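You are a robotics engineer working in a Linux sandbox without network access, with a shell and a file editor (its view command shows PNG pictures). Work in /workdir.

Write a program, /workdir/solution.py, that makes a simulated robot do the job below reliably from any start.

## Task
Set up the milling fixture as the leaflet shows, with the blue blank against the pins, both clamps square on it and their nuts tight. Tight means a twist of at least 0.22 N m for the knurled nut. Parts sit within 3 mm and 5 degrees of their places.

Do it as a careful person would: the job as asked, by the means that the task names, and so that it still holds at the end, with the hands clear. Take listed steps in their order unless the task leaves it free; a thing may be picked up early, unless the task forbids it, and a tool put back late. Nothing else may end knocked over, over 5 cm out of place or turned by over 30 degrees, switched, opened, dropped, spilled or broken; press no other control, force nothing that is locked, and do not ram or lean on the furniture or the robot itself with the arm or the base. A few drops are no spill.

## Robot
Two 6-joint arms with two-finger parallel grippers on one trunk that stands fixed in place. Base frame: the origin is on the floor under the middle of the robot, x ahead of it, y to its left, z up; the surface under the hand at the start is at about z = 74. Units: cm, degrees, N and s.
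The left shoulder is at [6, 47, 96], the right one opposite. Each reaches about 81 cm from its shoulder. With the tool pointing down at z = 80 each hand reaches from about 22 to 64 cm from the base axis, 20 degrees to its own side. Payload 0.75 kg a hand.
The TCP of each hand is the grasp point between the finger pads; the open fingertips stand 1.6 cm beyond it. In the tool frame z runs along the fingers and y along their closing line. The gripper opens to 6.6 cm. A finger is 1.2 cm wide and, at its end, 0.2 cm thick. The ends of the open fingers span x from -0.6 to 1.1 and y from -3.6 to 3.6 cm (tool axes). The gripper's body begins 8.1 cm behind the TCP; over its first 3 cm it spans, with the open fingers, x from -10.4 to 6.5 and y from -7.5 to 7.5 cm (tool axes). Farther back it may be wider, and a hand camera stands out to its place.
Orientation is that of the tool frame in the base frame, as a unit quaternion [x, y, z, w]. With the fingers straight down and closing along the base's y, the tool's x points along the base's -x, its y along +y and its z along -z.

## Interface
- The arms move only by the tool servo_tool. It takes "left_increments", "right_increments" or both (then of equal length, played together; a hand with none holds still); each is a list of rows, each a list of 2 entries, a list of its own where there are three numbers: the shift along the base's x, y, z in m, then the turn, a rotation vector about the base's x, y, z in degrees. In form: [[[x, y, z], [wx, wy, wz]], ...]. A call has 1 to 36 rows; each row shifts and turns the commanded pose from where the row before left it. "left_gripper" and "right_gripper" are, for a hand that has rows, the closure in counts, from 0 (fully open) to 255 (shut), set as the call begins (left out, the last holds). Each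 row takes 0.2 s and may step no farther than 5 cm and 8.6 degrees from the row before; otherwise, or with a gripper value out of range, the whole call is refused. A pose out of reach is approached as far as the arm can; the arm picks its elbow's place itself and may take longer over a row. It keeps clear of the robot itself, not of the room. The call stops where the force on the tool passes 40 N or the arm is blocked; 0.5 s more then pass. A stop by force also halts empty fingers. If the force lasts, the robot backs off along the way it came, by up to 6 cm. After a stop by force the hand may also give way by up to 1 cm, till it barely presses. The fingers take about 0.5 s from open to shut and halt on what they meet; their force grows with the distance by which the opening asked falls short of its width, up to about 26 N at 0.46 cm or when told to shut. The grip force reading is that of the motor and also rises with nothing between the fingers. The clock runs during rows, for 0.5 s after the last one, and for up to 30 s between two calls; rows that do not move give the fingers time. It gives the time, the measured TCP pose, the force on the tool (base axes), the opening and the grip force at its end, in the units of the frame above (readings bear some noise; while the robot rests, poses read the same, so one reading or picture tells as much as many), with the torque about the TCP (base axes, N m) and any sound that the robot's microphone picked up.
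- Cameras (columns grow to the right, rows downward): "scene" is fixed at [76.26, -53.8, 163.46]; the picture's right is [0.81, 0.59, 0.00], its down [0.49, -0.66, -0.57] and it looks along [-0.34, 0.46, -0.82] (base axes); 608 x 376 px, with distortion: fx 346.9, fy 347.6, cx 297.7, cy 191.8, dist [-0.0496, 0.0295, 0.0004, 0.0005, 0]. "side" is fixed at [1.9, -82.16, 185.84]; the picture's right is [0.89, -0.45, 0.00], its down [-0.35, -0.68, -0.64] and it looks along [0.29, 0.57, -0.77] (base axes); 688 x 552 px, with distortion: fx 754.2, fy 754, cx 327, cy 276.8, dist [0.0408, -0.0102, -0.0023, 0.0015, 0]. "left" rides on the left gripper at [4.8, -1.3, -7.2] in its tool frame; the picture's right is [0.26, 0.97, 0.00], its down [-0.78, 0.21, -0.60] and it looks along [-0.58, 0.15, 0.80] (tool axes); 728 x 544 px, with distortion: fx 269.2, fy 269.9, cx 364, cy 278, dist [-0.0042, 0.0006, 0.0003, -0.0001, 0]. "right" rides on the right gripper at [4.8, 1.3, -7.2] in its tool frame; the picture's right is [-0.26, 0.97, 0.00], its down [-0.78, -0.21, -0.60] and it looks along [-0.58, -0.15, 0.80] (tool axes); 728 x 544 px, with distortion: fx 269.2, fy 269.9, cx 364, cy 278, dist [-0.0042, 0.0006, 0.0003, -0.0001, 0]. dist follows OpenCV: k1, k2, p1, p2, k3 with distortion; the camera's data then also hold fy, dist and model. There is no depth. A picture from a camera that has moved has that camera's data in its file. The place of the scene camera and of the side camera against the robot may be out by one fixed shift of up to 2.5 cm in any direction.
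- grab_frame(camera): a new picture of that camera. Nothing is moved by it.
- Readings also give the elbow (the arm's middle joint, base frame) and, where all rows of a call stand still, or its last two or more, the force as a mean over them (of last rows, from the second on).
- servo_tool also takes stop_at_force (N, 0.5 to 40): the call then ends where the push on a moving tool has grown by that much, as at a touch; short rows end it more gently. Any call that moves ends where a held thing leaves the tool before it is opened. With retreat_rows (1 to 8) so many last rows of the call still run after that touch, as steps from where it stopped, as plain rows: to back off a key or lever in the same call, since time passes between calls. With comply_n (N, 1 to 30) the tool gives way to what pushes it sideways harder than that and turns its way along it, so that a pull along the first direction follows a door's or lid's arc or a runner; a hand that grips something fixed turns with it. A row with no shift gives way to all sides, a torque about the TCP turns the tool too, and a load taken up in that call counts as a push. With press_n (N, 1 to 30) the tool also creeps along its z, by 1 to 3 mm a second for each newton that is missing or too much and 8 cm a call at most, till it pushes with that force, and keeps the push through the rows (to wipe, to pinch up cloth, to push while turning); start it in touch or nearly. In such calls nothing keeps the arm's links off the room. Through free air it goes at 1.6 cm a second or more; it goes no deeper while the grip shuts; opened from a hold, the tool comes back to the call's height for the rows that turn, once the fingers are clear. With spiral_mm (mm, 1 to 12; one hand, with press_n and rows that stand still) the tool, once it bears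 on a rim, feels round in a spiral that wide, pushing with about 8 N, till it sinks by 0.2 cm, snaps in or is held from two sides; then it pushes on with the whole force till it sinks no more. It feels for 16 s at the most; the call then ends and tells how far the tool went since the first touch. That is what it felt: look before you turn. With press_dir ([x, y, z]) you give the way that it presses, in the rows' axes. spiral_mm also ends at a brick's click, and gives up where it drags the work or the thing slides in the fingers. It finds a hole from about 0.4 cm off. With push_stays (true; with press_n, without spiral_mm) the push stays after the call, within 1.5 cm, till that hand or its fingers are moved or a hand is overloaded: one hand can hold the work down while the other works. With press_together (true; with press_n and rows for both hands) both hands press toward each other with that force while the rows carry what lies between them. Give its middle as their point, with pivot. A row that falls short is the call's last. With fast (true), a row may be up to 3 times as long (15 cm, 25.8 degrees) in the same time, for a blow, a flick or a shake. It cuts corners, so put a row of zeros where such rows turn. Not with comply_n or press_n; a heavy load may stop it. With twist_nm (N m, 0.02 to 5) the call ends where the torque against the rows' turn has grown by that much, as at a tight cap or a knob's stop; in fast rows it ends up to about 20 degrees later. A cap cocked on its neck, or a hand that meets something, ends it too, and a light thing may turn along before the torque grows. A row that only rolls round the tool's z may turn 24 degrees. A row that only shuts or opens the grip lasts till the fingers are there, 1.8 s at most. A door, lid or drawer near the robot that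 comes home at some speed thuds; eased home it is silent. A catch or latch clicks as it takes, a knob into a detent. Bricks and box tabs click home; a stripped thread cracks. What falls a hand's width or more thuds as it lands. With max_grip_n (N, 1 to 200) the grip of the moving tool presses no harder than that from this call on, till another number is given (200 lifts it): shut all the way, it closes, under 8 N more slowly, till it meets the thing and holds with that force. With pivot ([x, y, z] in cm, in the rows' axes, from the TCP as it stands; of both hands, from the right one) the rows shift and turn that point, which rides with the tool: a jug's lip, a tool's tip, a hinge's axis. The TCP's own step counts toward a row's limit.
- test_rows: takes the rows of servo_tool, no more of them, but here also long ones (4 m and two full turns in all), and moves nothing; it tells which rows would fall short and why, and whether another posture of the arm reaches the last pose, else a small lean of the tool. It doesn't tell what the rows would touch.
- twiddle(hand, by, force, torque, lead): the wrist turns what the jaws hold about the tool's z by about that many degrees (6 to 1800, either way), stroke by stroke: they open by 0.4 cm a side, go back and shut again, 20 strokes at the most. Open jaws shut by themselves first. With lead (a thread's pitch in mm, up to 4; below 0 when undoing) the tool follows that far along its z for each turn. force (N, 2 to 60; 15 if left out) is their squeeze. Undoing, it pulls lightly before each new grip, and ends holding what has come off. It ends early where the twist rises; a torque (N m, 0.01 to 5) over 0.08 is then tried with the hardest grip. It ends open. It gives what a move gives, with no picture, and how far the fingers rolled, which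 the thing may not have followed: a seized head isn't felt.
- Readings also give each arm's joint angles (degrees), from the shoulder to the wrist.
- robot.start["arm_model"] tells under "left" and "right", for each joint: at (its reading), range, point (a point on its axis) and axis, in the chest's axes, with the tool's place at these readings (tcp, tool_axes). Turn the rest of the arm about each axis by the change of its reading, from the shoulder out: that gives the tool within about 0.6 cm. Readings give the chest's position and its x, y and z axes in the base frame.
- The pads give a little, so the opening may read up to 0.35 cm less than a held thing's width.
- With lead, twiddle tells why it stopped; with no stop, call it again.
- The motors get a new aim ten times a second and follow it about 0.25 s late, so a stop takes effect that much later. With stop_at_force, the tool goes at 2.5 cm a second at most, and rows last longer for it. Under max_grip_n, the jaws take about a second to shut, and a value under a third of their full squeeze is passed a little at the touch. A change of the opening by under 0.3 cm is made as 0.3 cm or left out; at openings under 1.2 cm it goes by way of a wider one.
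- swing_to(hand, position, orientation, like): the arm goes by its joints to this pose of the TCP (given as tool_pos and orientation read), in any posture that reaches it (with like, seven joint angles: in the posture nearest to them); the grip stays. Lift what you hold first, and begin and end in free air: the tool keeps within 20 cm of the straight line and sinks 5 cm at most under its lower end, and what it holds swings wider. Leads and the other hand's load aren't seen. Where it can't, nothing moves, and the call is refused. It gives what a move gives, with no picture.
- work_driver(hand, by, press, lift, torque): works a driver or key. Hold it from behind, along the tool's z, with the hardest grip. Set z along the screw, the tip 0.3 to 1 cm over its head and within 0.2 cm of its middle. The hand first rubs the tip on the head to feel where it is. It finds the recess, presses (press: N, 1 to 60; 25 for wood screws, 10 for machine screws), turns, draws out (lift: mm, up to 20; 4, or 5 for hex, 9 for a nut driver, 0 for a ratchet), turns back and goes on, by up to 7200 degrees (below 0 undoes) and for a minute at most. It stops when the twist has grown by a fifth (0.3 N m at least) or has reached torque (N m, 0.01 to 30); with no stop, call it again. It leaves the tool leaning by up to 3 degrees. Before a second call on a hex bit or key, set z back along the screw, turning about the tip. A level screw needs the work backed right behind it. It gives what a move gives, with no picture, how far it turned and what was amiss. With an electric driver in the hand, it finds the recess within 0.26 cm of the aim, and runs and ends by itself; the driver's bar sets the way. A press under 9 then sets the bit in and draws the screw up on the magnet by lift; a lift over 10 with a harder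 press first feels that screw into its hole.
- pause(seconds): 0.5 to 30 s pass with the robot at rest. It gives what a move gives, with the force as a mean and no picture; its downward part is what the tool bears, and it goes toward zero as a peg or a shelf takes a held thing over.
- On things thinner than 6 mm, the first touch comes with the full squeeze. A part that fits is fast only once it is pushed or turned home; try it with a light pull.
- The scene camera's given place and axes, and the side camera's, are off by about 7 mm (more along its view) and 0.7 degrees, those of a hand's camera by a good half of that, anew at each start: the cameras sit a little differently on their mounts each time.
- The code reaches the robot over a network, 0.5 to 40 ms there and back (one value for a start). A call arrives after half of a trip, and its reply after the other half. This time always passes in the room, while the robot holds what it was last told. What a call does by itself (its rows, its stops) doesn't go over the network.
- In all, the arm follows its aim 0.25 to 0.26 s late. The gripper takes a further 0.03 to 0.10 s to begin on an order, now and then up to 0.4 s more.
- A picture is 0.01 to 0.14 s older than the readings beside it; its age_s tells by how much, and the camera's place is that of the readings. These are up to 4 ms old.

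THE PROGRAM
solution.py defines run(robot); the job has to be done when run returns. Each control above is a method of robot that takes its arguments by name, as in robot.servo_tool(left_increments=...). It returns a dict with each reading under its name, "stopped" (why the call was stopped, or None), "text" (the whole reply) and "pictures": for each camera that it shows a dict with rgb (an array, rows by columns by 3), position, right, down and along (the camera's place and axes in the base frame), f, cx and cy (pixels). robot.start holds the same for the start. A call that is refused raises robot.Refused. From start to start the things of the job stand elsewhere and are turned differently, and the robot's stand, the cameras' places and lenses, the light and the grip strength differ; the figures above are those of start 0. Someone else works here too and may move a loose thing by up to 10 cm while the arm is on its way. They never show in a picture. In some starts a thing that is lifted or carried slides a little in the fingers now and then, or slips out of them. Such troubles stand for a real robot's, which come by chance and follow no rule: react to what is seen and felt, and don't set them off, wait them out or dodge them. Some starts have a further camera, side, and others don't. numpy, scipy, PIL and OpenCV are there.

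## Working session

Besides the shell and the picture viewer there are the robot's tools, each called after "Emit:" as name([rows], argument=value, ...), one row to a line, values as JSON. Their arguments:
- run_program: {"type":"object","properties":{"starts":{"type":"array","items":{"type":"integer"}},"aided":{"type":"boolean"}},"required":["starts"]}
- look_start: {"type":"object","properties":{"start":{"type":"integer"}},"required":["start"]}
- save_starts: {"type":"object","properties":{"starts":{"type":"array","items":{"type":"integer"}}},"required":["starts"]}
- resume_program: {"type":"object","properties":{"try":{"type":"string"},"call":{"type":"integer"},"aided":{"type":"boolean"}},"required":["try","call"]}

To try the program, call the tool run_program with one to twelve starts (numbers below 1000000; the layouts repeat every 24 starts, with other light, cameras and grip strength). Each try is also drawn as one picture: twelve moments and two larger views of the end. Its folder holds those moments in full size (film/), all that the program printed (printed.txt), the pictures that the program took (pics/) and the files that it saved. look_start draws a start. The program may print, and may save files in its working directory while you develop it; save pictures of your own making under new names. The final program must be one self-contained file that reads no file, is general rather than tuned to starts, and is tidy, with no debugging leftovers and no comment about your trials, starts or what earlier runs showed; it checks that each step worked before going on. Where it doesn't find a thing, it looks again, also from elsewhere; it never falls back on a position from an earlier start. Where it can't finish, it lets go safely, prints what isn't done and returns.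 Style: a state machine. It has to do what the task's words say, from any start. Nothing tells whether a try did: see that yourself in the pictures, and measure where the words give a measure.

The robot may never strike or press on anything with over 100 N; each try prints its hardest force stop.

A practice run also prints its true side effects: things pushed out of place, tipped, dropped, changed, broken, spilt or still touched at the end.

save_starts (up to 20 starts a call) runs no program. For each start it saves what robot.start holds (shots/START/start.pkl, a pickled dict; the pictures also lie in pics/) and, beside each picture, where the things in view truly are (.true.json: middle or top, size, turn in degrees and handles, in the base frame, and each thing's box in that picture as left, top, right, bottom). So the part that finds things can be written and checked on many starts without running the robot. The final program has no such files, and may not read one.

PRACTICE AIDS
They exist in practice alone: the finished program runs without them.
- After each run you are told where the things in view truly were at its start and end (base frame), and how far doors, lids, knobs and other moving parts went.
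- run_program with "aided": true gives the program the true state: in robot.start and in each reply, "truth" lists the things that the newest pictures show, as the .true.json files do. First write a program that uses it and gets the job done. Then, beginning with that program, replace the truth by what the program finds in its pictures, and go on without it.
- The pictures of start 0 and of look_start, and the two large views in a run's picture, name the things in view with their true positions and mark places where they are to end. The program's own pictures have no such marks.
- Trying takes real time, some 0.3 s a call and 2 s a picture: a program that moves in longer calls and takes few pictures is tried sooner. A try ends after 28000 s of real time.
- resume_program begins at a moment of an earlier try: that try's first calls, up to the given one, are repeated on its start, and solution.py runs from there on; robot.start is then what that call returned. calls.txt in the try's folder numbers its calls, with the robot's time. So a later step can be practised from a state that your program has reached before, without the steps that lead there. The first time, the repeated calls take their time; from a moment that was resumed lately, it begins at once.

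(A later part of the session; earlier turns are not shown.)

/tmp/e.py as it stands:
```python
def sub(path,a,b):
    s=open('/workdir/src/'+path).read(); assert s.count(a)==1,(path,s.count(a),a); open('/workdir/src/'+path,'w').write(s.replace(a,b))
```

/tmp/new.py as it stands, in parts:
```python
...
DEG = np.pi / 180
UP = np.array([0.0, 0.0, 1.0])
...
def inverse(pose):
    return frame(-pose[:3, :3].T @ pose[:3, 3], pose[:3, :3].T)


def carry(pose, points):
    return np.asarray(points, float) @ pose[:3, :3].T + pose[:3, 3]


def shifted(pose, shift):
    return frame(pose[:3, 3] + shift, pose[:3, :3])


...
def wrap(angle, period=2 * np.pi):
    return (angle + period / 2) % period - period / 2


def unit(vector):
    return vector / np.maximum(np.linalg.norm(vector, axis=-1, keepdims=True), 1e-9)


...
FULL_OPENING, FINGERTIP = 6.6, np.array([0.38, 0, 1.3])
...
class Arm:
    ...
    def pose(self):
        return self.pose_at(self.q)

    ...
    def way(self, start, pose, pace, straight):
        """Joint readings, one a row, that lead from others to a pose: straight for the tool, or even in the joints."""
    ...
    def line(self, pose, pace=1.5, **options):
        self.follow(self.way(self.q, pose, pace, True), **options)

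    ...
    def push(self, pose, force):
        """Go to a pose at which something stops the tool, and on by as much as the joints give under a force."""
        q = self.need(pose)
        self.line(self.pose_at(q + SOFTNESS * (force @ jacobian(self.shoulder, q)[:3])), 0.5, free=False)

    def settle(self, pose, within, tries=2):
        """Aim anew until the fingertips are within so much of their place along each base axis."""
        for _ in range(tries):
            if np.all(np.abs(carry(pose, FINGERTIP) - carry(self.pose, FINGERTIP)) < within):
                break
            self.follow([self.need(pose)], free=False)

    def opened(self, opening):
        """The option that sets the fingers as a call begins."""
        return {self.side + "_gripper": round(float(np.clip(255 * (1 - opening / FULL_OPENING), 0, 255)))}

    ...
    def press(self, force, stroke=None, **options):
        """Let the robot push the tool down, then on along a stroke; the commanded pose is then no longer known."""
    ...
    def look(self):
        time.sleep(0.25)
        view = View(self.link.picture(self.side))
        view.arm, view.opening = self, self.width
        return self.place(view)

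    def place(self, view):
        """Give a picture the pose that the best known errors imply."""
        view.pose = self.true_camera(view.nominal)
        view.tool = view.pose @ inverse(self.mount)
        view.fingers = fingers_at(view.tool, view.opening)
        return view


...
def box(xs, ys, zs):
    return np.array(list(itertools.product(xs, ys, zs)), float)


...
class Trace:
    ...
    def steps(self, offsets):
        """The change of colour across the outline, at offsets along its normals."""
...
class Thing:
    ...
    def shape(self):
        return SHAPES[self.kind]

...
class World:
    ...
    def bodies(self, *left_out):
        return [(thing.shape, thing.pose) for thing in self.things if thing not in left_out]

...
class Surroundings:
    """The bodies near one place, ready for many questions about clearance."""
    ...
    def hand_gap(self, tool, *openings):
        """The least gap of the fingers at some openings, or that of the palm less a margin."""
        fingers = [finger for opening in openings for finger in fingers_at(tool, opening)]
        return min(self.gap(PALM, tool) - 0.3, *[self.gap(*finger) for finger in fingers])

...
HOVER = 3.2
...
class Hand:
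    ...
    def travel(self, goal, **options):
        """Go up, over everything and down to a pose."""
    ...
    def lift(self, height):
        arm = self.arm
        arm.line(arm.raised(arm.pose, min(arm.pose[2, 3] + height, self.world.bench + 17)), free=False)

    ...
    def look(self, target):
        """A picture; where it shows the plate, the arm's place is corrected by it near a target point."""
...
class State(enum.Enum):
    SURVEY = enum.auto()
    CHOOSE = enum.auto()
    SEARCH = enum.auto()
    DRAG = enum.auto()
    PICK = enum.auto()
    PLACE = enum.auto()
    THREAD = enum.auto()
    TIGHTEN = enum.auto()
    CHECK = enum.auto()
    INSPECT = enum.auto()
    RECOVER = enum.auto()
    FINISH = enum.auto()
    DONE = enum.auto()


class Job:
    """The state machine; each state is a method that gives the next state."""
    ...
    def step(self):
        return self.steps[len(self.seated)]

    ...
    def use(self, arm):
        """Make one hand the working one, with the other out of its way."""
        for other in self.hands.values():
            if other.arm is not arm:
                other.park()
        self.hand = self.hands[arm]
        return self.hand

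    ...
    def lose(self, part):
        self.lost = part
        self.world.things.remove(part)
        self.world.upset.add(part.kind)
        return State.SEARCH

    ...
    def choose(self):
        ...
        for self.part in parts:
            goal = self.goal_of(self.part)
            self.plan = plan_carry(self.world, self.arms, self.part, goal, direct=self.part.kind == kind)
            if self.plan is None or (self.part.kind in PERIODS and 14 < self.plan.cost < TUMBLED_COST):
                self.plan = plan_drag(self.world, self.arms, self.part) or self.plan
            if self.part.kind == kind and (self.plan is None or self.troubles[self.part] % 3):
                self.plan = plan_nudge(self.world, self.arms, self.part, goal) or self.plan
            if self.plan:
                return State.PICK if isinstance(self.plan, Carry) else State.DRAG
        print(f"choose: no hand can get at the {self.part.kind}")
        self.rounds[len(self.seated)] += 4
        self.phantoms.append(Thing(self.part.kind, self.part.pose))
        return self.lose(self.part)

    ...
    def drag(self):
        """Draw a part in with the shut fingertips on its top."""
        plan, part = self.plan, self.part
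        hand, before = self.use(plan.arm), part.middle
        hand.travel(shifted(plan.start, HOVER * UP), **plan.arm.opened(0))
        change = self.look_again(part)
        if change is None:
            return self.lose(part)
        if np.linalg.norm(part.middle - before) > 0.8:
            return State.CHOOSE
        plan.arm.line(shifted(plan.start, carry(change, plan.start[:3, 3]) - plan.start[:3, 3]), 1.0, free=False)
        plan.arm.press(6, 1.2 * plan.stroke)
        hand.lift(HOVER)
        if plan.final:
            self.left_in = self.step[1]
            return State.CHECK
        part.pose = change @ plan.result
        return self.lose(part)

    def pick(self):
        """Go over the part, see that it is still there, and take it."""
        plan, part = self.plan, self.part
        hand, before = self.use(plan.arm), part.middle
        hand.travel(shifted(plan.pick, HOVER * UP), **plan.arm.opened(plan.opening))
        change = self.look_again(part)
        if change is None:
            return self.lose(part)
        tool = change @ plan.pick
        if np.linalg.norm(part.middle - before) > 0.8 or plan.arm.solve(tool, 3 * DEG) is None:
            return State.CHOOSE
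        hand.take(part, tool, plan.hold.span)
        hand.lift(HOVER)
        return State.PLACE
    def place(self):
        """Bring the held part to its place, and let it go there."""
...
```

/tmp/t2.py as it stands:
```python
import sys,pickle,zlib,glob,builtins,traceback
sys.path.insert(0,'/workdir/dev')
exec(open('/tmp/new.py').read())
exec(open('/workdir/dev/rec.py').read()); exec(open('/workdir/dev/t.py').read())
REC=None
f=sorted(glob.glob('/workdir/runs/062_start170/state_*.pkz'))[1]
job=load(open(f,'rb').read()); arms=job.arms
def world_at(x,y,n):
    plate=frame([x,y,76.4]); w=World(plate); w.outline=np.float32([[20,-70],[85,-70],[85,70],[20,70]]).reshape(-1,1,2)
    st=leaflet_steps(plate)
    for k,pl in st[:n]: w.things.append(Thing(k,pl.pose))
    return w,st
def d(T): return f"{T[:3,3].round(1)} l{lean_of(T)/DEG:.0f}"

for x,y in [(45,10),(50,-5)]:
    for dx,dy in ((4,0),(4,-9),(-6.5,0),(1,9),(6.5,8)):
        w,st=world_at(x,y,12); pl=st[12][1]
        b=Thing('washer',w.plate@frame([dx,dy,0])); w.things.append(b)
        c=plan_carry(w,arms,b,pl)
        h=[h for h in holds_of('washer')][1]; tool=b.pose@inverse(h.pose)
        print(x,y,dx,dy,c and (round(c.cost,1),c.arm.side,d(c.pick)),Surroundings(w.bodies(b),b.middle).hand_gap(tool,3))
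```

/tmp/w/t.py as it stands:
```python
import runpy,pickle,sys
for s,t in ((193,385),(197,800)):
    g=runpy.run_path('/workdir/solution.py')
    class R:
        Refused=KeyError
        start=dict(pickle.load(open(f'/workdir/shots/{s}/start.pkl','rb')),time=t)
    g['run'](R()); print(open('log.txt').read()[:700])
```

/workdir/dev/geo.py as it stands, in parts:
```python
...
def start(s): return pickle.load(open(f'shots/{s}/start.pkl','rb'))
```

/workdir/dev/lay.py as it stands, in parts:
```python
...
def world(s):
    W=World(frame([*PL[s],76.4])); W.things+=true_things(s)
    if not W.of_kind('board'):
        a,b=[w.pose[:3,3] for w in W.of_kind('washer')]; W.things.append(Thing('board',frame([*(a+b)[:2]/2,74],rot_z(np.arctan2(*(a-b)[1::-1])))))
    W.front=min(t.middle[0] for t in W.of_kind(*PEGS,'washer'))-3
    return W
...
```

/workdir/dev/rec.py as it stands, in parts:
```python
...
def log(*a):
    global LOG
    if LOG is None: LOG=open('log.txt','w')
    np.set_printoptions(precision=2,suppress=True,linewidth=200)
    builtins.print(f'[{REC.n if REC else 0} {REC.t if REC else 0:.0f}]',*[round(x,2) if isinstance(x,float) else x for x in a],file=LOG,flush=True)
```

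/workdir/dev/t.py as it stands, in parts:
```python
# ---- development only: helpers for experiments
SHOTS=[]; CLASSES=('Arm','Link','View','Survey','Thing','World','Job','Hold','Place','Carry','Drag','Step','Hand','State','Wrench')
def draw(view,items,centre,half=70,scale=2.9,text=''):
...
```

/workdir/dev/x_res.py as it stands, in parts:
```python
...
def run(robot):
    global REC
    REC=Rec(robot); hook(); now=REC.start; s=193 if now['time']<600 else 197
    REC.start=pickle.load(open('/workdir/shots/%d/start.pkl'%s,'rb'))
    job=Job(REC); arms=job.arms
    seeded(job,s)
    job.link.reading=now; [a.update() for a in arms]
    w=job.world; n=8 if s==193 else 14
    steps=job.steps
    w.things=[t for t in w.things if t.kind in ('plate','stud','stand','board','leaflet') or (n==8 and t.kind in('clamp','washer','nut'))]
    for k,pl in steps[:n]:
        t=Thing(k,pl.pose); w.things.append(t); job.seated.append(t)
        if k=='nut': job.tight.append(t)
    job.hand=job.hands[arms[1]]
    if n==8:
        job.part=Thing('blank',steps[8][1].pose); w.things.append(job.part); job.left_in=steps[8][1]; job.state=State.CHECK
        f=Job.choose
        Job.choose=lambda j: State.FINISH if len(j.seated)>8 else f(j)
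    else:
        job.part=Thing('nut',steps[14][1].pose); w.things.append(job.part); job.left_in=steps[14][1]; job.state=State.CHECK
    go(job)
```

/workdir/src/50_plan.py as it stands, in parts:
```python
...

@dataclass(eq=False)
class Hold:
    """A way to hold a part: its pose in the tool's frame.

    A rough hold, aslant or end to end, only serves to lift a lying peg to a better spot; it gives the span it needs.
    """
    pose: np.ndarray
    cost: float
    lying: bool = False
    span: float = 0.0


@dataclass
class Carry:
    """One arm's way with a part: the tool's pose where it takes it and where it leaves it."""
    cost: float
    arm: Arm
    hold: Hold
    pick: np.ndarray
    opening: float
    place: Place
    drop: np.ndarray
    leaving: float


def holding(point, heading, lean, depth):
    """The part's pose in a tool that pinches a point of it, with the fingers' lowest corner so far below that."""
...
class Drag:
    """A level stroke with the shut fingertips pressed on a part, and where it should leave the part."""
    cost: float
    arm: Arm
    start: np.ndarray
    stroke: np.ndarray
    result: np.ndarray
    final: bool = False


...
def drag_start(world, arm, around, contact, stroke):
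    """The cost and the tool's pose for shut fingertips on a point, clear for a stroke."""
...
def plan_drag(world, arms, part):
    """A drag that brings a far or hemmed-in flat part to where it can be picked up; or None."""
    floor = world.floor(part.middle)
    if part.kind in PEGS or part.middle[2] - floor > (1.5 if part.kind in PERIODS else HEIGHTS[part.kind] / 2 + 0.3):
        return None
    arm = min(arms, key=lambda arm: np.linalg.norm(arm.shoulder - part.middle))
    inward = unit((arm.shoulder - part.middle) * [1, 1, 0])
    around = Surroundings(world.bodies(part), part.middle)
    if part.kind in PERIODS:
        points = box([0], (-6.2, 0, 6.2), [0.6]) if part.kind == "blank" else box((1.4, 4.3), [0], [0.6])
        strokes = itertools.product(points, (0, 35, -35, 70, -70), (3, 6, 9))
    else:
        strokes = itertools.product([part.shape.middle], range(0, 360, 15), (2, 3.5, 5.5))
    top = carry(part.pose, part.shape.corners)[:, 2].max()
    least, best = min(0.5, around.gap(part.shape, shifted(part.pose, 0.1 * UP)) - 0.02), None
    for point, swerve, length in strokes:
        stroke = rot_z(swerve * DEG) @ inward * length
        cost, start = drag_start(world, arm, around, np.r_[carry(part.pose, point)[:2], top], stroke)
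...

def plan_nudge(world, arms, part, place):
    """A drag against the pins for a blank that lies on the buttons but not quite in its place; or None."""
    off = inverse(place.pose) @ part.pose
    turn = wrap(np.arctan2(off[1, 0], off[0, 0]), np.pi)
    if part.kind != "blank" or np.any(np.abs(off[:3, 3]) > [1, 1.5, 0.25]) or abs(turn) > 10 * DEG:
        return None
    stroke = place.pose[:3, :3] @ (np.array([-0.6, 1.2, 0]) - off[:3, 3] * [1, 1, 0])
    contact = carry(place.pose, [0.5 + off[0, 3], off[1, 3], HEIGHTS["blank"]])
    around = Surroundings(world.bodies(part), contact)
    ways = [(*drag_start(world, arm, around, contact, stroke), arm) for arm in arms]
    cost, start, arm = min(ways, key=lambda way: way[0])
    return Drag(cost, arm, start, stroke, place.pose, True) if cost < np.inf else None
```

Emit:
resume_program(try="064_start193", call=257)

```text
start 193: the program ran to its end; ended at 698 s after 204 calls; force stops 0; side effects: none; picture: runs/067_start193/film.png
truly, at the start (base frame, cm): rest button middle [47.6, 15.6, 75.3], turned -57.0 degrees; rest button middle [43.9, 4.2, 75.3], turned -64.0 degrees; rest button middle [43.9, -3.4, 75.3], turned 7.0 degrees; locating pin middle [43.9, 35.9, 75.8], turned 137.0 degrees; locating pin middle [40.6, 17.8, 75.8], turned 178.0 degrees; locating pin middle [52.4, 16.6, 75.8], turned 46.0 degrees; heel post middle [65.0, 26.0, 75.9], turned -45.0 degrees; heel post middle [68.1, 13.8, 75.9], turned 102.0 degrees; blued blank middle [70.3, -40.3, 74.6], turned 76.0 degrees; strap clamp middle [54.8, -16.2, 74.6], turned 75.0 degrees; thick washer middle [44.9, -24.1, 75.9], turned -86.0 degrees; strap clamp middle [59.1, -30.9, 74.6], turned -13.0 degrees; thick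 washer middle [45.3, -30.1, 75.9], turned -86.0 degrees; knurled nut middle [45.2, -42.2, 74.8], turned 112.0 degrees; knurled nut middle [51.7, -33.0, 74.8], turned -16.0 degrees; washer board middle [45.1, -27.1, 75.0], turned -86.0 degrees
truly, at the end (base frame, cm): locating pin middle [50.0, -6.0, 76.8], turned 45.0 degrees; locating pin middle [50.0, 6.0, 76.8], turned -165.0 degrees; locating pin middle [52.0, 8.0, 76.8], turned 26.0 degrees; heel post middle [60.0, -4.0, 76.9], turned -15.0 degrees; heel post middle [60.0, 4.0, 76.9], turned 45.0 degrees; blued blank middle [53.2, -0.1, 78.2], turned 93.0 degrees; strap clamp middle [54.8, -16.2, 74.6], turned 75.0 degrees; thick washer middle [44.9, -24.1, 75.9], turned -86.0 degrees; strap clamp middle [59.1, -30.9, 74.6], turned -13.0 degrees; thick washer middle [45.3, -30.1, 75.9], turned -86.0 degrees; knurled nut middle [45.2, -42.2, 74.8], turned 112.0 degrees; knurled nut middle [51.7, -33.0, 74.8], turned -16.0 degrees; washer board middle [45.1, -27.1, 75.0], turned -86.0 degrees; pin stand middle [54.0, 27.0, 75.1], turned -90.0 degrees
not done: a blank is not in its place
```

```bash
cd /workdir; d=$(ls -d runs/*_start193 | tail -1); echo $d; tail -n +2 $d/log.txt | cut -c1-220 | head -40
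```

```text
runs/067_start193
[1 0]  see PLACED1 blank 0.89 [-1.2 -4.8  0. ] -0.0
[8 416]  see PLACED3 blank 0.82 [-1.1 -4.5  0. ] -0.0
[8 416] !!! TROUBLE check the blank does not sit in its place
[8 416] PRINT check: the blank does not sit in its place
[10 418] recover -> CHOOSE
[10 418] ===== DRAG blank [52.8  -1.16 78.13] right 0.0 [53.23 -1.24 80.55] h44 l32 [-0.49  1.65  0.  ]
[12 421]  see DRAG blank 0.90 [ 0.4 -0.1 -0.2] 0.1 trim [-0.1 -0.1  0.3]
[14 425]  press [ 8.1 10.   0.1] None
[16 427] drag -> CHECK
[17 427]  see PLACED1 blank 0.84 [5.  0.5 0. ] 1.0
[23 437]  see PLACED3 blank 0.84 [5.  0.6 0. ] 0.7
[23 437] !!! TROUBLE check the blank does not sit in its place
[23 437] PRINT check: the blank does not sit in its place
[25 439] recover -> CHOOSE
[25 439] ===== DRAG blank [53.41 -0.66 78.13] right 0.0 [53.83 -0.73 80.55] h44 l32 [-1.09  1.15  0.  ]
[27 442]  see DRAG blank 0.86 [ 0.  -0.2 -0. ] 0.2 trim [-0.1 -0.2  0.3]
[29 447]  press [ 1.9  2.8 -0.8] None
[31 449] drag -> CHECK
[32 449]  see PLACED1 blank 0.86 [5.2 0.5 0. ] 1.1
[33 452]  at [-0.7 -1.1 -4.4]
[38 458]  see PLACED3 blank 0.84 [5.1 0.6 0. ] 0.9
[38 458] !!! TROUBLE check the blank does not sit in its place
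[38 458] PRINT check: the blank does not sit in its place
[40 460] recover -> CHOOSE
[40 460] ===== DRAG blank [53.42 -0.66 78.13] right 0.0 [53.84 -0.73 80.55] h44 l32 [-1.1   1.14  0.  ]
[42 463]  see DRAG blank 0.87 [ 0.1 -0.1 -0. ] 0.2 trim [-0.1  0.2  0.1]
[44 468]  press [ 1.7  1.8 -0.6] None
[46 470] drag -> CHECK
[47 470]  see PLACED1 blank 0.86 [5.3 0.6 0. ] 1.2
[48 473]  at [-0.7 -0.5 -5.1]
[53 480]  see PLACED3 blank 0.85 [5.3 0.6 0. ] 1.0
[53 480] !!! TROUBLE check the blank does not sit in its place
[53 480] PRINT check: the blank does not sit in its place
[55 482] recover -> CHOOSE
[55 482] ===== DRAG blank [53.44 -0.65 78.13] right 0.0 [53.87 -0.73 80.55] h44 l32 [-1.13  1.14  0.  ]
[57 485]  see DRAG blank 0.87 [-0.  -0.1  0. ] 0.2 trim [-0.2 -0.   0.3]
[59 489]  press [1.1 2.3 0.1] None
[61 491] drag -> CHECK
[62 491]  see PLACED1 blank 0.87 [5.4 0.6 0. ] 1.2
[68 501]  see PLACED3 blank 0.84 [5.3 0.7 0. ] 1.1
```

```bash
cd /workdir; cat > /tmp/ed.py <<'E'
exec(open('/tmp/e.py').read())
p='/workdir/src/50_plan.py'; s=open(p).read()
s=s[:s.index('def plan_nudge')].replace('    final: bool = False\n','')
s+='''@dataclass
class Nudge:
    """A push with the shut fingers on the blank's edge, to the pose at which the pins stop it."""
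    arm: Arm
    start: np.ndarray
    end: np.ndarray


def plan_nudge(world, arms, part, place):
    """A push toward the pins for a blank that lies on the buttons but not quite in its place; or None."""
    off = inverse(place.pose) @ part.pose
    turn = abs(wrap(np.arctan2(off[1, 0], off[0, 0]), np.pi))
    if part.kind != "blank" or np.any(np.abs(off[:3, 3]) > [1, 1.5, 0.25]) or turn > 10 * DEG:
        return None
    play, outward = max((off[0, 3] + 6 * turn, (1, 0, 0)), (-off[1, 3], (0, -1, 0)))
    contact = carry(place.pose, part.shape.corners.max(axis=0) * outward + 0.3 * UP)
    outward = place.pose[:3, :3] @ outward
    around, seated = Surroundings(world.bodies(part), contact), Surroundings([(part.shape, place.pose)], contact)
    ways = [(*drag_start(world, arm, around, contact, (play + 1.5) * outward), arm) for arm in arms]
    cost, end, arm = min(ways, key=lambda way: way[0])
    if cost == np.inf:
        return None
    while seated.hand_gap(end, 0) < 0:
        end = shifted(end, 0.05 * outward)
    return Nudge(arm, shifted(end, (play + 0.5) * outward), end)
'''
open(p,'w').write(s)
sub('60_job.py','''        if plan.final:
            self.left_in = self.step[1]
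            return State.CHECK
        part.pose = change @ plan.result
        return self.lose(part)
''','''        part.pose = change @ plan.result
        return self.lose(part)

    def nudge(self):
        """Push the blank against its pins with the shut fingers."""
        plan, arm = self.plan, self.plan.arm
        hand, self.left_in = self.use(arm), self.step[1]
        hand.travel(shifted(plan.start, HOVER * UP), **arm.opened(0))
        hand.look(plan.start[:3, 3])
        arm.line(plan.start, 1.0)
        arm.settle(plan.start, 0.2)
        arm.push(plan.end, 8 * unit((plan.end - plan.start)[:3, 3]))
        arm.line(plan.start, 0.5, free=False)
        hand.lift(HOVER)
        return State.CHECK
''')
sub('60_job.py','''    DRAG = enum.auto()
''','''    DRAG = enum.auto()
    NUDGE = enum.auto()
''')
sub('60_job.py','''return State.PICK if isinstance(self.plan, Carry) else State.DRAG''','''return {Carry: State.PICK, Drag: State.DRAG, Nudge: State.NUDGE}[type(self.plan)]''')
E
python3 /tmp/ed.py; bash dev/build.sh; cp solution.py /tmp/new.py; python3 - <<'E'
s=open('/tmp/t_plan.py').read().split("for x,y in")[0]
s+='''
for x,y in [(55,0),(55,5),(45,10),(40,-15),(50,-5)]:
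  for o in ([0,-.4,0],[.5,0,0]):
    w,st=world_at(x,y,8); pl=st[8][1]
    b=Thing('blank',shifted(pl.pose,o)); w.things.append(b)
    p=plan_nudge(w,arms,b,pl)
    print(x,y,o,p and (p.arm.side,d(p.start),carry(inverse(pl.pose),carry(p.end,FINGERTIP)).round(2),round(Surroundings(w.bodies(),b.middle).hand_gap(p.start,0),2)))
'''
open('/tmp/t2.py','w').write(s)
s=open('/workdir/dev/x_res.py').read()
s=s.replace("""        Job.choose=lambda j: State.FINISH if len(j.seated)>8 else f(j)
""","""        job.PATIENCE=14; done=[]
        def ch(j):
            if len(j.seated)<=8: return f(j)
            if done: return State.FINISH
            done.append(1); j.part=j.seated.pop(); a=arms[1]; h=j.use(a); log('UPSET')
            c=carry(steps[8][1].pose,[.3,0,1.2]); st=drag_start(w,a,Surroundings(w.bodies(j.part),c),c,np.array([0,-1.,0]))[1]
            h.travel(shifted(st,HOVER*UP),**a.opened(0)); a.line(st,1.,free=False); a.press(6,np.array([0.3,-2.2,0])); h.lift(HOVER)
            return State.CHECK
        Job.choose=ch
""")
open('/workdir/dev/x_res.py','w').write(s)
E
sed -i "s/'Carry','Drag',/'Carry','Drag','Nudge',/" dev/t.py; python3 /tmp/t2.py; bash dev/build.sh dev/rec.py dev/t.py dev/hook.py dev/x_res.py
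```

```text
55 0 [0, -0.4, 0] ('right', '[52.9 -9.3 79.7] l15', array([ 0.31, -8.24,  0.72]), np.float64(0.42))
55 0 [0.5, 0, 0] ('left', '[56.  -0.  79.7] l37', array([ 2.71, -0.15,  0.84]), np.float64(0.06))
55 5 [0, -0.4, 0] ('right', '[52.7 -4.5 79.7] l25', array([ 0.24, -8.23,  0.78]), np.float64(0.42))
55 5 [0.5, 0, 0] ('left', '[56.3  4.7 79.7] l25', array([ 2.85, -0.21,  0.78]), np.float64(0.25))
45 10 [0, -0.4, 0] ('right', '[42.9  0.7 79.7] l15', array([ 0.24, -8.22,  0.72]), np.float64(0.4))
45 10 [0.5, 0, 0] ('left', '[46.5  9.5 79.7] l15', array([ 2.84, -0.28,  0.72]), np.float64(0.29))
40 -15 [0, -0.4, 0] ('right', '[ 37.9 -24.3  79.5] l0', array([ 0.  , -8.45,  0.6 ]), np.float64(0.3))
40 -15 [0.5, 0, 0] ('right', '[ 41.7 -14.9  79.5] l0', array([2.8, 0. , 0.6]), np.float64(0.38))
50 -5 [0, -0.4, 0] ('right', '[ 47.9 -14.3  79.5] l0', array([ 0.  , -8.45,  0.6 ]), np.float64(0.33))
50 -5 [0.5, 0, 0] ('right', '[51.  -4.9 79.7] l15', array([2.39, 0.28, 0.72]), np.float64(0.09))
```

Emit:
resume_program(try="064_start193", call=257)

```text
start 193: the program ran to its end; ended at 465 s after 39 calls; force stops 0; side effects: none; picture: runs/068_start193/film.png
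truly, at the start (base frame, cm): rest button middle [47.6, 15.6, 75.3], turned -57.0 degrees; rest button middle [43.9, 4.2, 75.3], turned -64.0 degrees; rest button middle [43.9, -3.4, 75.3], turned 7.0 degrees; locating pin middle [43.9, 35.9, 75.8], turned 137.0 degrees; locating pin middle [40.6, 17.8, 75.8], turned 178.0 degrees; locating pin middle [52.4, 16.6, 75.8], turned 46.0 degrees; heel post middle [65.0, 26.0, 75.9], turned -45.0 degrees; heel post middle [68.1, 13.8, 75.9], turned 102.0 degrees; blued blank middle [70.3, -40.3, 74.6], turned 76.0 degrees; strap clamp middle [54.8, -16.2, 74.6], turned 75.0 degrees; thick washer middle [44.9, -24.1, 75.9], turned -86.0 degrees; strap clamp middle [59.1, -30.9, 74.6], turned -13.0 degrees; thick washer middle [45.3, -30.1, 75.9], turned -86.0 degrees; knurled nut middle [45.2, -42.2, 74.8], turned 112.0 degrees; knurled nut middle [51.7, -33.0, 74.8], turned -16.0 degrees; washer board middle [45.1, -27.1, 75.0], turned -86.0 degrees
truly, at the end (base frame, cm): locating pin middle [50.0, -6.0, 76.8], turned 45.0 degrees; locating pin middle [50.0, 6.0, 76.8], turned -165.0 degrees; locating pin middle [52.0, 8.0, 76.8], turned 27.0 degrees; heel post middle [60.0, -4.0, 76.9], turned -15.0 degrees; heel post middle [60.0, 4.0, 76.9], turned 45.0 degrees; blued blank middle [52.7, -0.1, 78.2], turned 91.0 degrees; strap clamp middle [54.8, -16.2, 74.6], turned 75.0 degrees; thick washer middle [44.9, -24.1, 75.9], turned -86.0 degrees; strap clamp middle [59.1, -30.9, 74.6], turned -13.0 degrees; thick washer middle [45.3, -30.1, 75.9], turned -86.0 degrees; knurled nut middle [45.2, -42.2, 74.8], turned 112.0 degrees; knurled nut middle [51.7, -33.0, 74.8], turned -16.0 degrees; washer board middle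 [45.1, -27.1, 75.0], turned -86.0 degrees; pin stand middle [54.0, 27.0, 75.1], turned -90.0 degrees
not done: a clamp is not in its place
```

```bash
cd /workdir; d=$(ls -d runs/*_start193 | tail -1); echo $d; tail -n +2 $d/log.txt | grep -v "PRINT\|recover" | cut -c1-200 | head -50
```

```text
runs/068_start193
[1 0]  see PLACED1 blank 0.89 [-1.2 -4.8  0. ] -0.0
[8 417]  see PLACED3 blank 0.81 [-1.1 -4.5  0. ] -0.0
[8 417] !!! TROUBLE check the blank does not sit in its place
[14 426]  pushed [-0.2  3.9  1.8] [ 0.7  0.  -0.2] want [0.06 8.   0.  ] F [-5.6 -9.   0.9]
[17 429]  see PLACED1 blank 0.80 [0.4 0.8 0. ] 0.8
[17 429] UPSET
[20 436]  press [ 0.3 -9.8 -0.1] None
[23 438]  see PLACED1 blank 0.89 [-0.3 -9.9  0. ] 0.1
[29 448]  see PLACED3 blank 0.82 [-0.5 -9.8  0. ] 0.0
[29 448] !!! TROUBLE check the blank does not sit in its place
[35 458]  pushed [-1.5  3.3  1.4] [ 0.6  0.4 -0.3] want [0.06 8.   0.  ] F [ -7.  -10.5   2. ]
[38 461]  see PLACED1 blank 0.79 [0.6 0.9 0. ] 1.1
[39 465] finish -> DONE
```

```bash
cd /workdir; cat > /tmp/ed.py <<'E'
exec(open('/tmp/e.py').read())
sub('50_plan.py','''    start: np.ndarray
    end: np.ndarray
''','''    start: np.ndarray
    end: np.ndarray
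    force: np.ndarray
''')
sub('50_plan.py','''(play + 0.5) * outward), end)''','''(play + 0.5) * outward), end, place.pose[:3, :3] @ [-2, 2, 0] - 6 * outward)''')
sub('60_job.py','''8 * unit((plan.end - plan.start)[:3, 3])''','''plan.force''')
E
python3 /tmp/ed.py; sed -i 's/np.array(\[0.3,-2.2,0\])/np.array([0.9,0.3,0])/' dev/x_res.py; bash dev/build.sh dev/rec.py dev/t.py dev/hook.py dev/x_res.py; awk 'length>120' src/*.py
```

```text
(no output)
```

Emit:
resume_program(try="064_start193", call=257)

```text
start 193: the program ran to its end; ended at 591 s after 89 calls; force stops 0; side effects: none; picture: runs/069_start193/film.png
truly, at the start (base frame, cm): rest button middle [47.6, 15.6, 75.3], turned -57.0 degrees; rest button middle [43.9, 4.2, 75.3], turned -64.0 degrees; rest button middle [43.9, -3.4, 75.3], turned 7.0 degrees; locating pin middle [43.9, 35.9, 75.8], turned 137.0 degrees; locating pin middle [40.6, 17.8, 75.8], turned 178.0 degrees; locating pin middle [52.4, 16.6, 75.8], turned 46.0 degrees; heel post middle [65.0, 26.0, 75.9], turned -45.0 degrees; heel post middle [68.1, 13.8, 75.9], turned 102.0 degrees; blued blank middle [70.3, -40.3, 74.6], turned 76.0 degrees; strap clamp middle [54.8, -16.2, 74.6], turned 75.0 degrees; thick washer middle [44.9, -24.1, 75.9], turned -86.0 degrees; strap clamp middle [59.1, -30.9, 74.6], turned -13.0 degrees; thick washer middle [45.3, -30.1, 75.9], turned -86.0 degrees; knurled nut middle [45.2, -42.2, 74.8], turned 112.0 degrees; knurled nut middle [51.7, -33.0, 74.8], turned -16.0 degrees; washer board middle [45.1, -27.1, 75.0], turned -86.0 degrees
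truly, at the end (base frame, cm): locating pin middle [50.0, -6.0, 76.8], turned 45.0 degrees; locating pin middle [50.0, 6.0, 76.8], turned -165.0 degrees; locating pin middle [52.0, 8.0, 76.8], turned 26.0 degrees; heel post middle [60.0, -4.0, 76.9], turned -15.0 degrees; heel post middle [60.0, 4.0, 76.9], turned 45.0 degrees; blued blank middle [53.2, -0.1, 78.2], turned 95.0 degrees; strap clamp middle [54.8, -16.2, 74.6], turned 75.0 degrees; thick washer middle [44.9, -24.1, 75.9], turned -86.0 degrees; strap clamp middle [59.1, -30.9, 74.6], turned -13.0 degrees; thick washer middle [45.3, -30.1, 75.9], turned -86.0 degrees; knurled nut middle [45.2, -42.2, 74.8], turned 112.0 degrees; knurled nut middle [51.7, -33.0, 74.8], turned -16.0 degrees; washer board middle [45.1, -27.1, 75.0], turned -86.0 degrees; pin stand middle [54.0, 27.0, 75.1], turned -90.0 degrees
not done: a blank is not in its place
```

```bash
cd /workdir; d=$(ls -d runs/*_start193 | tail -1); echo $d; tail -n +2 $d/log.txt | grep -v "PRINT\|recover" | cut -c1-200 | head -50
```

```text
runs/069_start193
[1 0]  see PLACED1 blank 0.89 [-1.2 -4.8  0. ] -0.0
[8 418]  see PLACED3 blank 0.82 [-1.1 -4.5  0. ] -0.0
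[8 418] !!! TROUBLE check the blank does not sit in its place
[14 428]  pushed [-1.8  3.2  0.6] [0.4 0.2 0. ] want [-1.94  8.01  0.  ] F [ -6.  -10.2   1.1]
[17 430]  see PLACED1 blank 0.80 [0.1 0.9 0. ] 0.5
[17 430] UPSET
[20 437]  press [ 9.   4.8 -0.2] None
[23 439]  see PLACED1 blank 0.88 [5.6 1.4 0. ] 5.0
[24 442]  at [1.4 0.1 5.6]
[29 449]  see PLACED3 blank 0.83 [5.7 1.4 0. ] 4.9
[29 449] !!! TROUBLE check the blank does not sit in its place
[31 451] choose -> SEARCH
[79 513]  NOTE on top plate [] cpu 76
[86 556]  NOTE on top stand [] cpu 39
[86 556] !!! TROUBLE search no blank is to be seen
[89 591] finish -> DONE
```

```bash
cd /workdir; cat > /tmp/ed.py <<'E'
exec(open('/tmp/e.py').read())
sub('50_plan.py','''    contact = carry(place.pose, part.shape.corners.max(axis=0) * outward + 0.3 * UP)
    outward = place.pose[:3, :3] @ outward
    around, seated = Surroundings(world.bodies(part), contact), Surroundings([(part.shape, place.pose)], contact)
    ways = [(*drag_start(world, arm, around, contact, (play + 1.5) * outward), arm) for arm in arms]
''','''    edge = part.shape.corners.max(axis=0) * outward + 0.3 * UP
    contacts = carry(place.pose, edge + box([0], (0, -0.8, 0.8, -1.6, 1.6), [0]) * outward[0])
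    outward = place.pose[:3, :3] @ outward
    around, seated = Surroundings(world.bodies(part), part.middle), Surroundings([(part.shape, place.pose)], part.middle)
    ways = [(*drag_start(world, arm, around, contact, (play + 1.2) * outward), arm)
            for arm in arms for contact in contacts]
''')
sub('50_plan.py','''    around, seated = Surroundings(world.bodies(part), part.middle), Surroundings([(part.shape, place.pose)], part.middle)
''','''    around = Surroundings(world.bodies(part), part.middle)
    seated = Surroundings([(part.shape, place.pose)], part.middle)
''')
E
python3 /tmp/ed.py; bash dev/build.sh; cp solution.py /tmp/new.py; sed -i 's/for o in (\[0,-.4,0\],\[.5,0,0\])/for o in ([0,-.4,0],[.3,0,0],[1,0,0])/' /tmp/t2.py; python3 /tmp/t2.py; bash dev/build.sh dev/rec.py dev/t.py; cd dev; timeout 250 python3 dry.py 013_start0 | tail -3; cd ..; awk 'length>120' src/*.py; bash dev/build.sh; grep -c "development\|pickle" solution.py; sed -n '/^class Nudge/,/^# ---/p' solution.py
```

```text
55 0 [0, -0.4, 0] ('right', '[52.9 -9.3 79.7] l15', array([ 0.31, -8.24,  0.72]), np.float64(0.42))
55 0 [0.3, 0, 0] ('right', '[56.4  0.4 79.7] l37', array([3.36, 0.95, 0.84]), np.float64(0.24))
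55 0 [1, 0, 0] ('right', '[57.1  1.2 79.7] l37', array([3.35, 1.75, 0.84]), np.float64(0.25))
55 5 [0, -0.4, 0] ('right', '[52.7 -4.5 79.7] l25', array([ 0.24, -8.23,  0.78]), np.float64(0.42))
55 5 [0.3, 0, 0] ('left', '[55.9  4.1 79.7] l32', array([ 2.8 , -0.98,  0.82]), np.float64(0.23))
55 5 [1, 0, 0] ('left', '[56.6  4.1 79.7] l32', array([ 2.8 , -0.98,  0.82]), np.float64(0.23))
45 10 [0, -0.4, 0] ('right', '[42.9  0.7 79.7] l15', array([ 0.24, -8.22,  0.72]), np.float64(0.4))
45 10 [0.3, 0, 0] ('left', '[46.3  9.5 79.7] l15', array([ 2.84, -0.28,  0.72]), np.float64(0.29))
45 10 [1, 0, 0] ('left', '[47.   9.5 79.7] l15', array([ 2.84, -0.28,  0.72]), np.float64(0.29))
40 -15 [0, -0.4, 0] ('right', '[ 37.9 -24.3  79.5] l0', array([ 0.  , -8.45,  0.6 ]), np.float64(0.3))
40 -15 [0.3, 0, 0] ('right', '[ 41.5 -14.9  79.5] l0', array([2.8, 0. , 0.6]), np.float64(0.38))
40 -15 [1, 0, 0] ('right', '[ 42.2 -14.9  79.5] l0', array([2.8, 0. , 0.6]), np.float64(0.38))
50 -5 [0, -0.4, 0] ('right', '[ 47.9 -14.3  79.5] l0', array([ 0.  , -8.45,  0.6 ]), np.float64(0.33))
50 -5 [0.3, 0, 0] ('right', '[50.6 -4.3 79.7] l25', array([2.33, 1.03, 0.78]), np.float64(-0.1))
50 -5 [1, 0, 0] ('right', '[51.5 -4.9 79.7] l15', array([2.39, 0.28, 0.72]), np.float64(0.09))
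013_start0 13s sim 576 buR25 buR18 buL45(5) piR18 piL18 piL45 poR18 poR18 blR25 clR10 clR0 waR0 waR0 nuR0 [r308] nuR0 [r308]
0
class Nudge:
    """A push with the shut fingers on the blank's edge, to the pose at which the pins stop it."""
    arm: Arm
    start: np.ndarray
    end: np.ndarray
    force: np.ndarray


def plan_nudge(world, arms, part, place):
    """A push toward the pins for a blank that lies on the buttons but not quite in its place; or None."""
    off = inverse(place.pose) @ part.pose
    turn = abs(wrap(np.arctan2(off[1, 0], off[0, 0]), np.pi))
    if part.kind != "blank" or np.any(np.abs(off[:3, 3]) > [1, 1.5, 0.25]) or turn > 10 * DEG:
        return None
    play, outward = max((off[0, 3] + 6 * turn, (1, 0, 0)), (-off[1, 3], (0, -1, 0)))
    edge = part.shape.corners.max(axis=0) * outward + 0.3 * UP
    contacts = carry(place.pose, edge + box([0], (0, -0.8, 0.8, -1.6, 1.6), [0]) * outward[0])
    outward = place.pose[:3, :3] @ outward
    around = Surroundings(world.bodies(part), part.middle)
    seated = Surroundings([(part.shape, place.pose)], part.middle)
    ways = [(*drag_start(world, arm, around, contact, (play + 1.2) * outward), arm)
            for arm in arms for contact in contacts]
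    cost, end, arm = min(ways, key=lambda way: way[0])
    if cost == np.inf:
        return None
    while seated.hand_gap(end, 0) < 0:
        end = shifted(end, 0.05 * outward)
    return Nudge(arm, shifted(end, (play + 0.5) * outward), end, place.pose[:3, :3] @ [-2, 2, 0] - 6 * outward)

# ---------------------------------------------------------------- handling
```

```bash
cd /workdir; cat > /tmp/ed.py <<'E'
exec(open('/tmp/e.py').read())
sub('50_plan.py','''    while seated.hand_gap(end, 0) < 0:
        end = shifted(end, 0.05 * outward)
''','''    touching = [back for back in np.arange(0, 2, 0.05) if seated.hand_gap(shifted(end, back * outward), 0) < 0.05]
    end = shifted(end, max(touching, default=0.0) * outward)
''')
E
python3 /tmp/ed.py; bash dev/build.sh; cp solution.py /tmp/new.py; python3 /tmp/t2.py; awk 'length>120' src/*.py; grep -c "development\|pickle" solution.py; tail -3 solution.py
```

```text
55 0 [0, -0.4, 0] ('right', '[52.9 -9.3 79.7] l15', array([ 0.31, -8.24,  0.72]), np.float64(0.42))
55 0 [0.3, 0, 0] ('right', '[56.5  0.4 79.7] l37', array([3.46, 0.95, 0.84]), np.float64(0.17))
55 0 [1, 0, 0] ('right', '[57.2  1.2 79.7] l37', array([3.4 , 1.75, 0.84]), np.float64(0.27))
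55 5 [0, -0.4, 0] ('right', '[52.7 -4.5 79.7] l25', array([ 0.24, -8.23,  0.78]), np.float64(0.42))
55 5 [0.3, 0, 0] ('left', '[56.1  4.1 79.7] l32', array([ 2.95, -0.98,  0.82]), np.float64(0.3))
55 5 [1, 0, 0] ('left', '[56.8  4.1 79.7] l32', array([ 2.95, -0.98,  0.82]), np.float64(0.3))
45 10 [0, -0.4, 0] ('right', '[42.9  0.6 79.7] l15', array([ 0.24, -8.27,  0.72]), np.float64(0.44))
45 10 [0.3, 0, 0] ('left', '[46.3  9.5 79.7] l15', array([ 2.89, -0.28,  0.72]), np.float64(0.32))
45 10 [1, 0, 0] ('left', '[47.   9.5 79.7] l15', array([ 2.89, -0.28,  0.72]), np.float64(0.32))
40 -15 [0, -0.4, 0] ('right', '[ 37.9 -24.4  79.5] l0', array([ 0. , -8.5,  0.6]), np.float64(0.33))
40 -15 [0.3, 0, 0] ('right', '[ 41.5 -14.9  79.5] l0', array([2.8, 0. , 0.6]), np.float64(0.38))
40 -15 [1, 0, 0] ('right', '[ 42.2 -14.9  79.5] l0', array([2.8, 0. , 0.6]), np.float64(0.38))
50 -5 [0, -0.4, 0] ('right', '[ 47.9 -14.3  79.5] l0', array([ 0.  , -8.45,  0.6 ]), np.float64(0.33))
50 -5 [0.3, 0, 0] ('right', '[51.3 -4.3 79.7] l25', array([3.08, 1.03, 0.78]), np.float64(0.33))
50 -5 [1, 0, 0] ('right', '[51.9 -4.9 79.7] l15', array([2.79, 0.28, 0.72]), np.float64(0.35))
0

def run(robot):
    Job(robot).run()
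```

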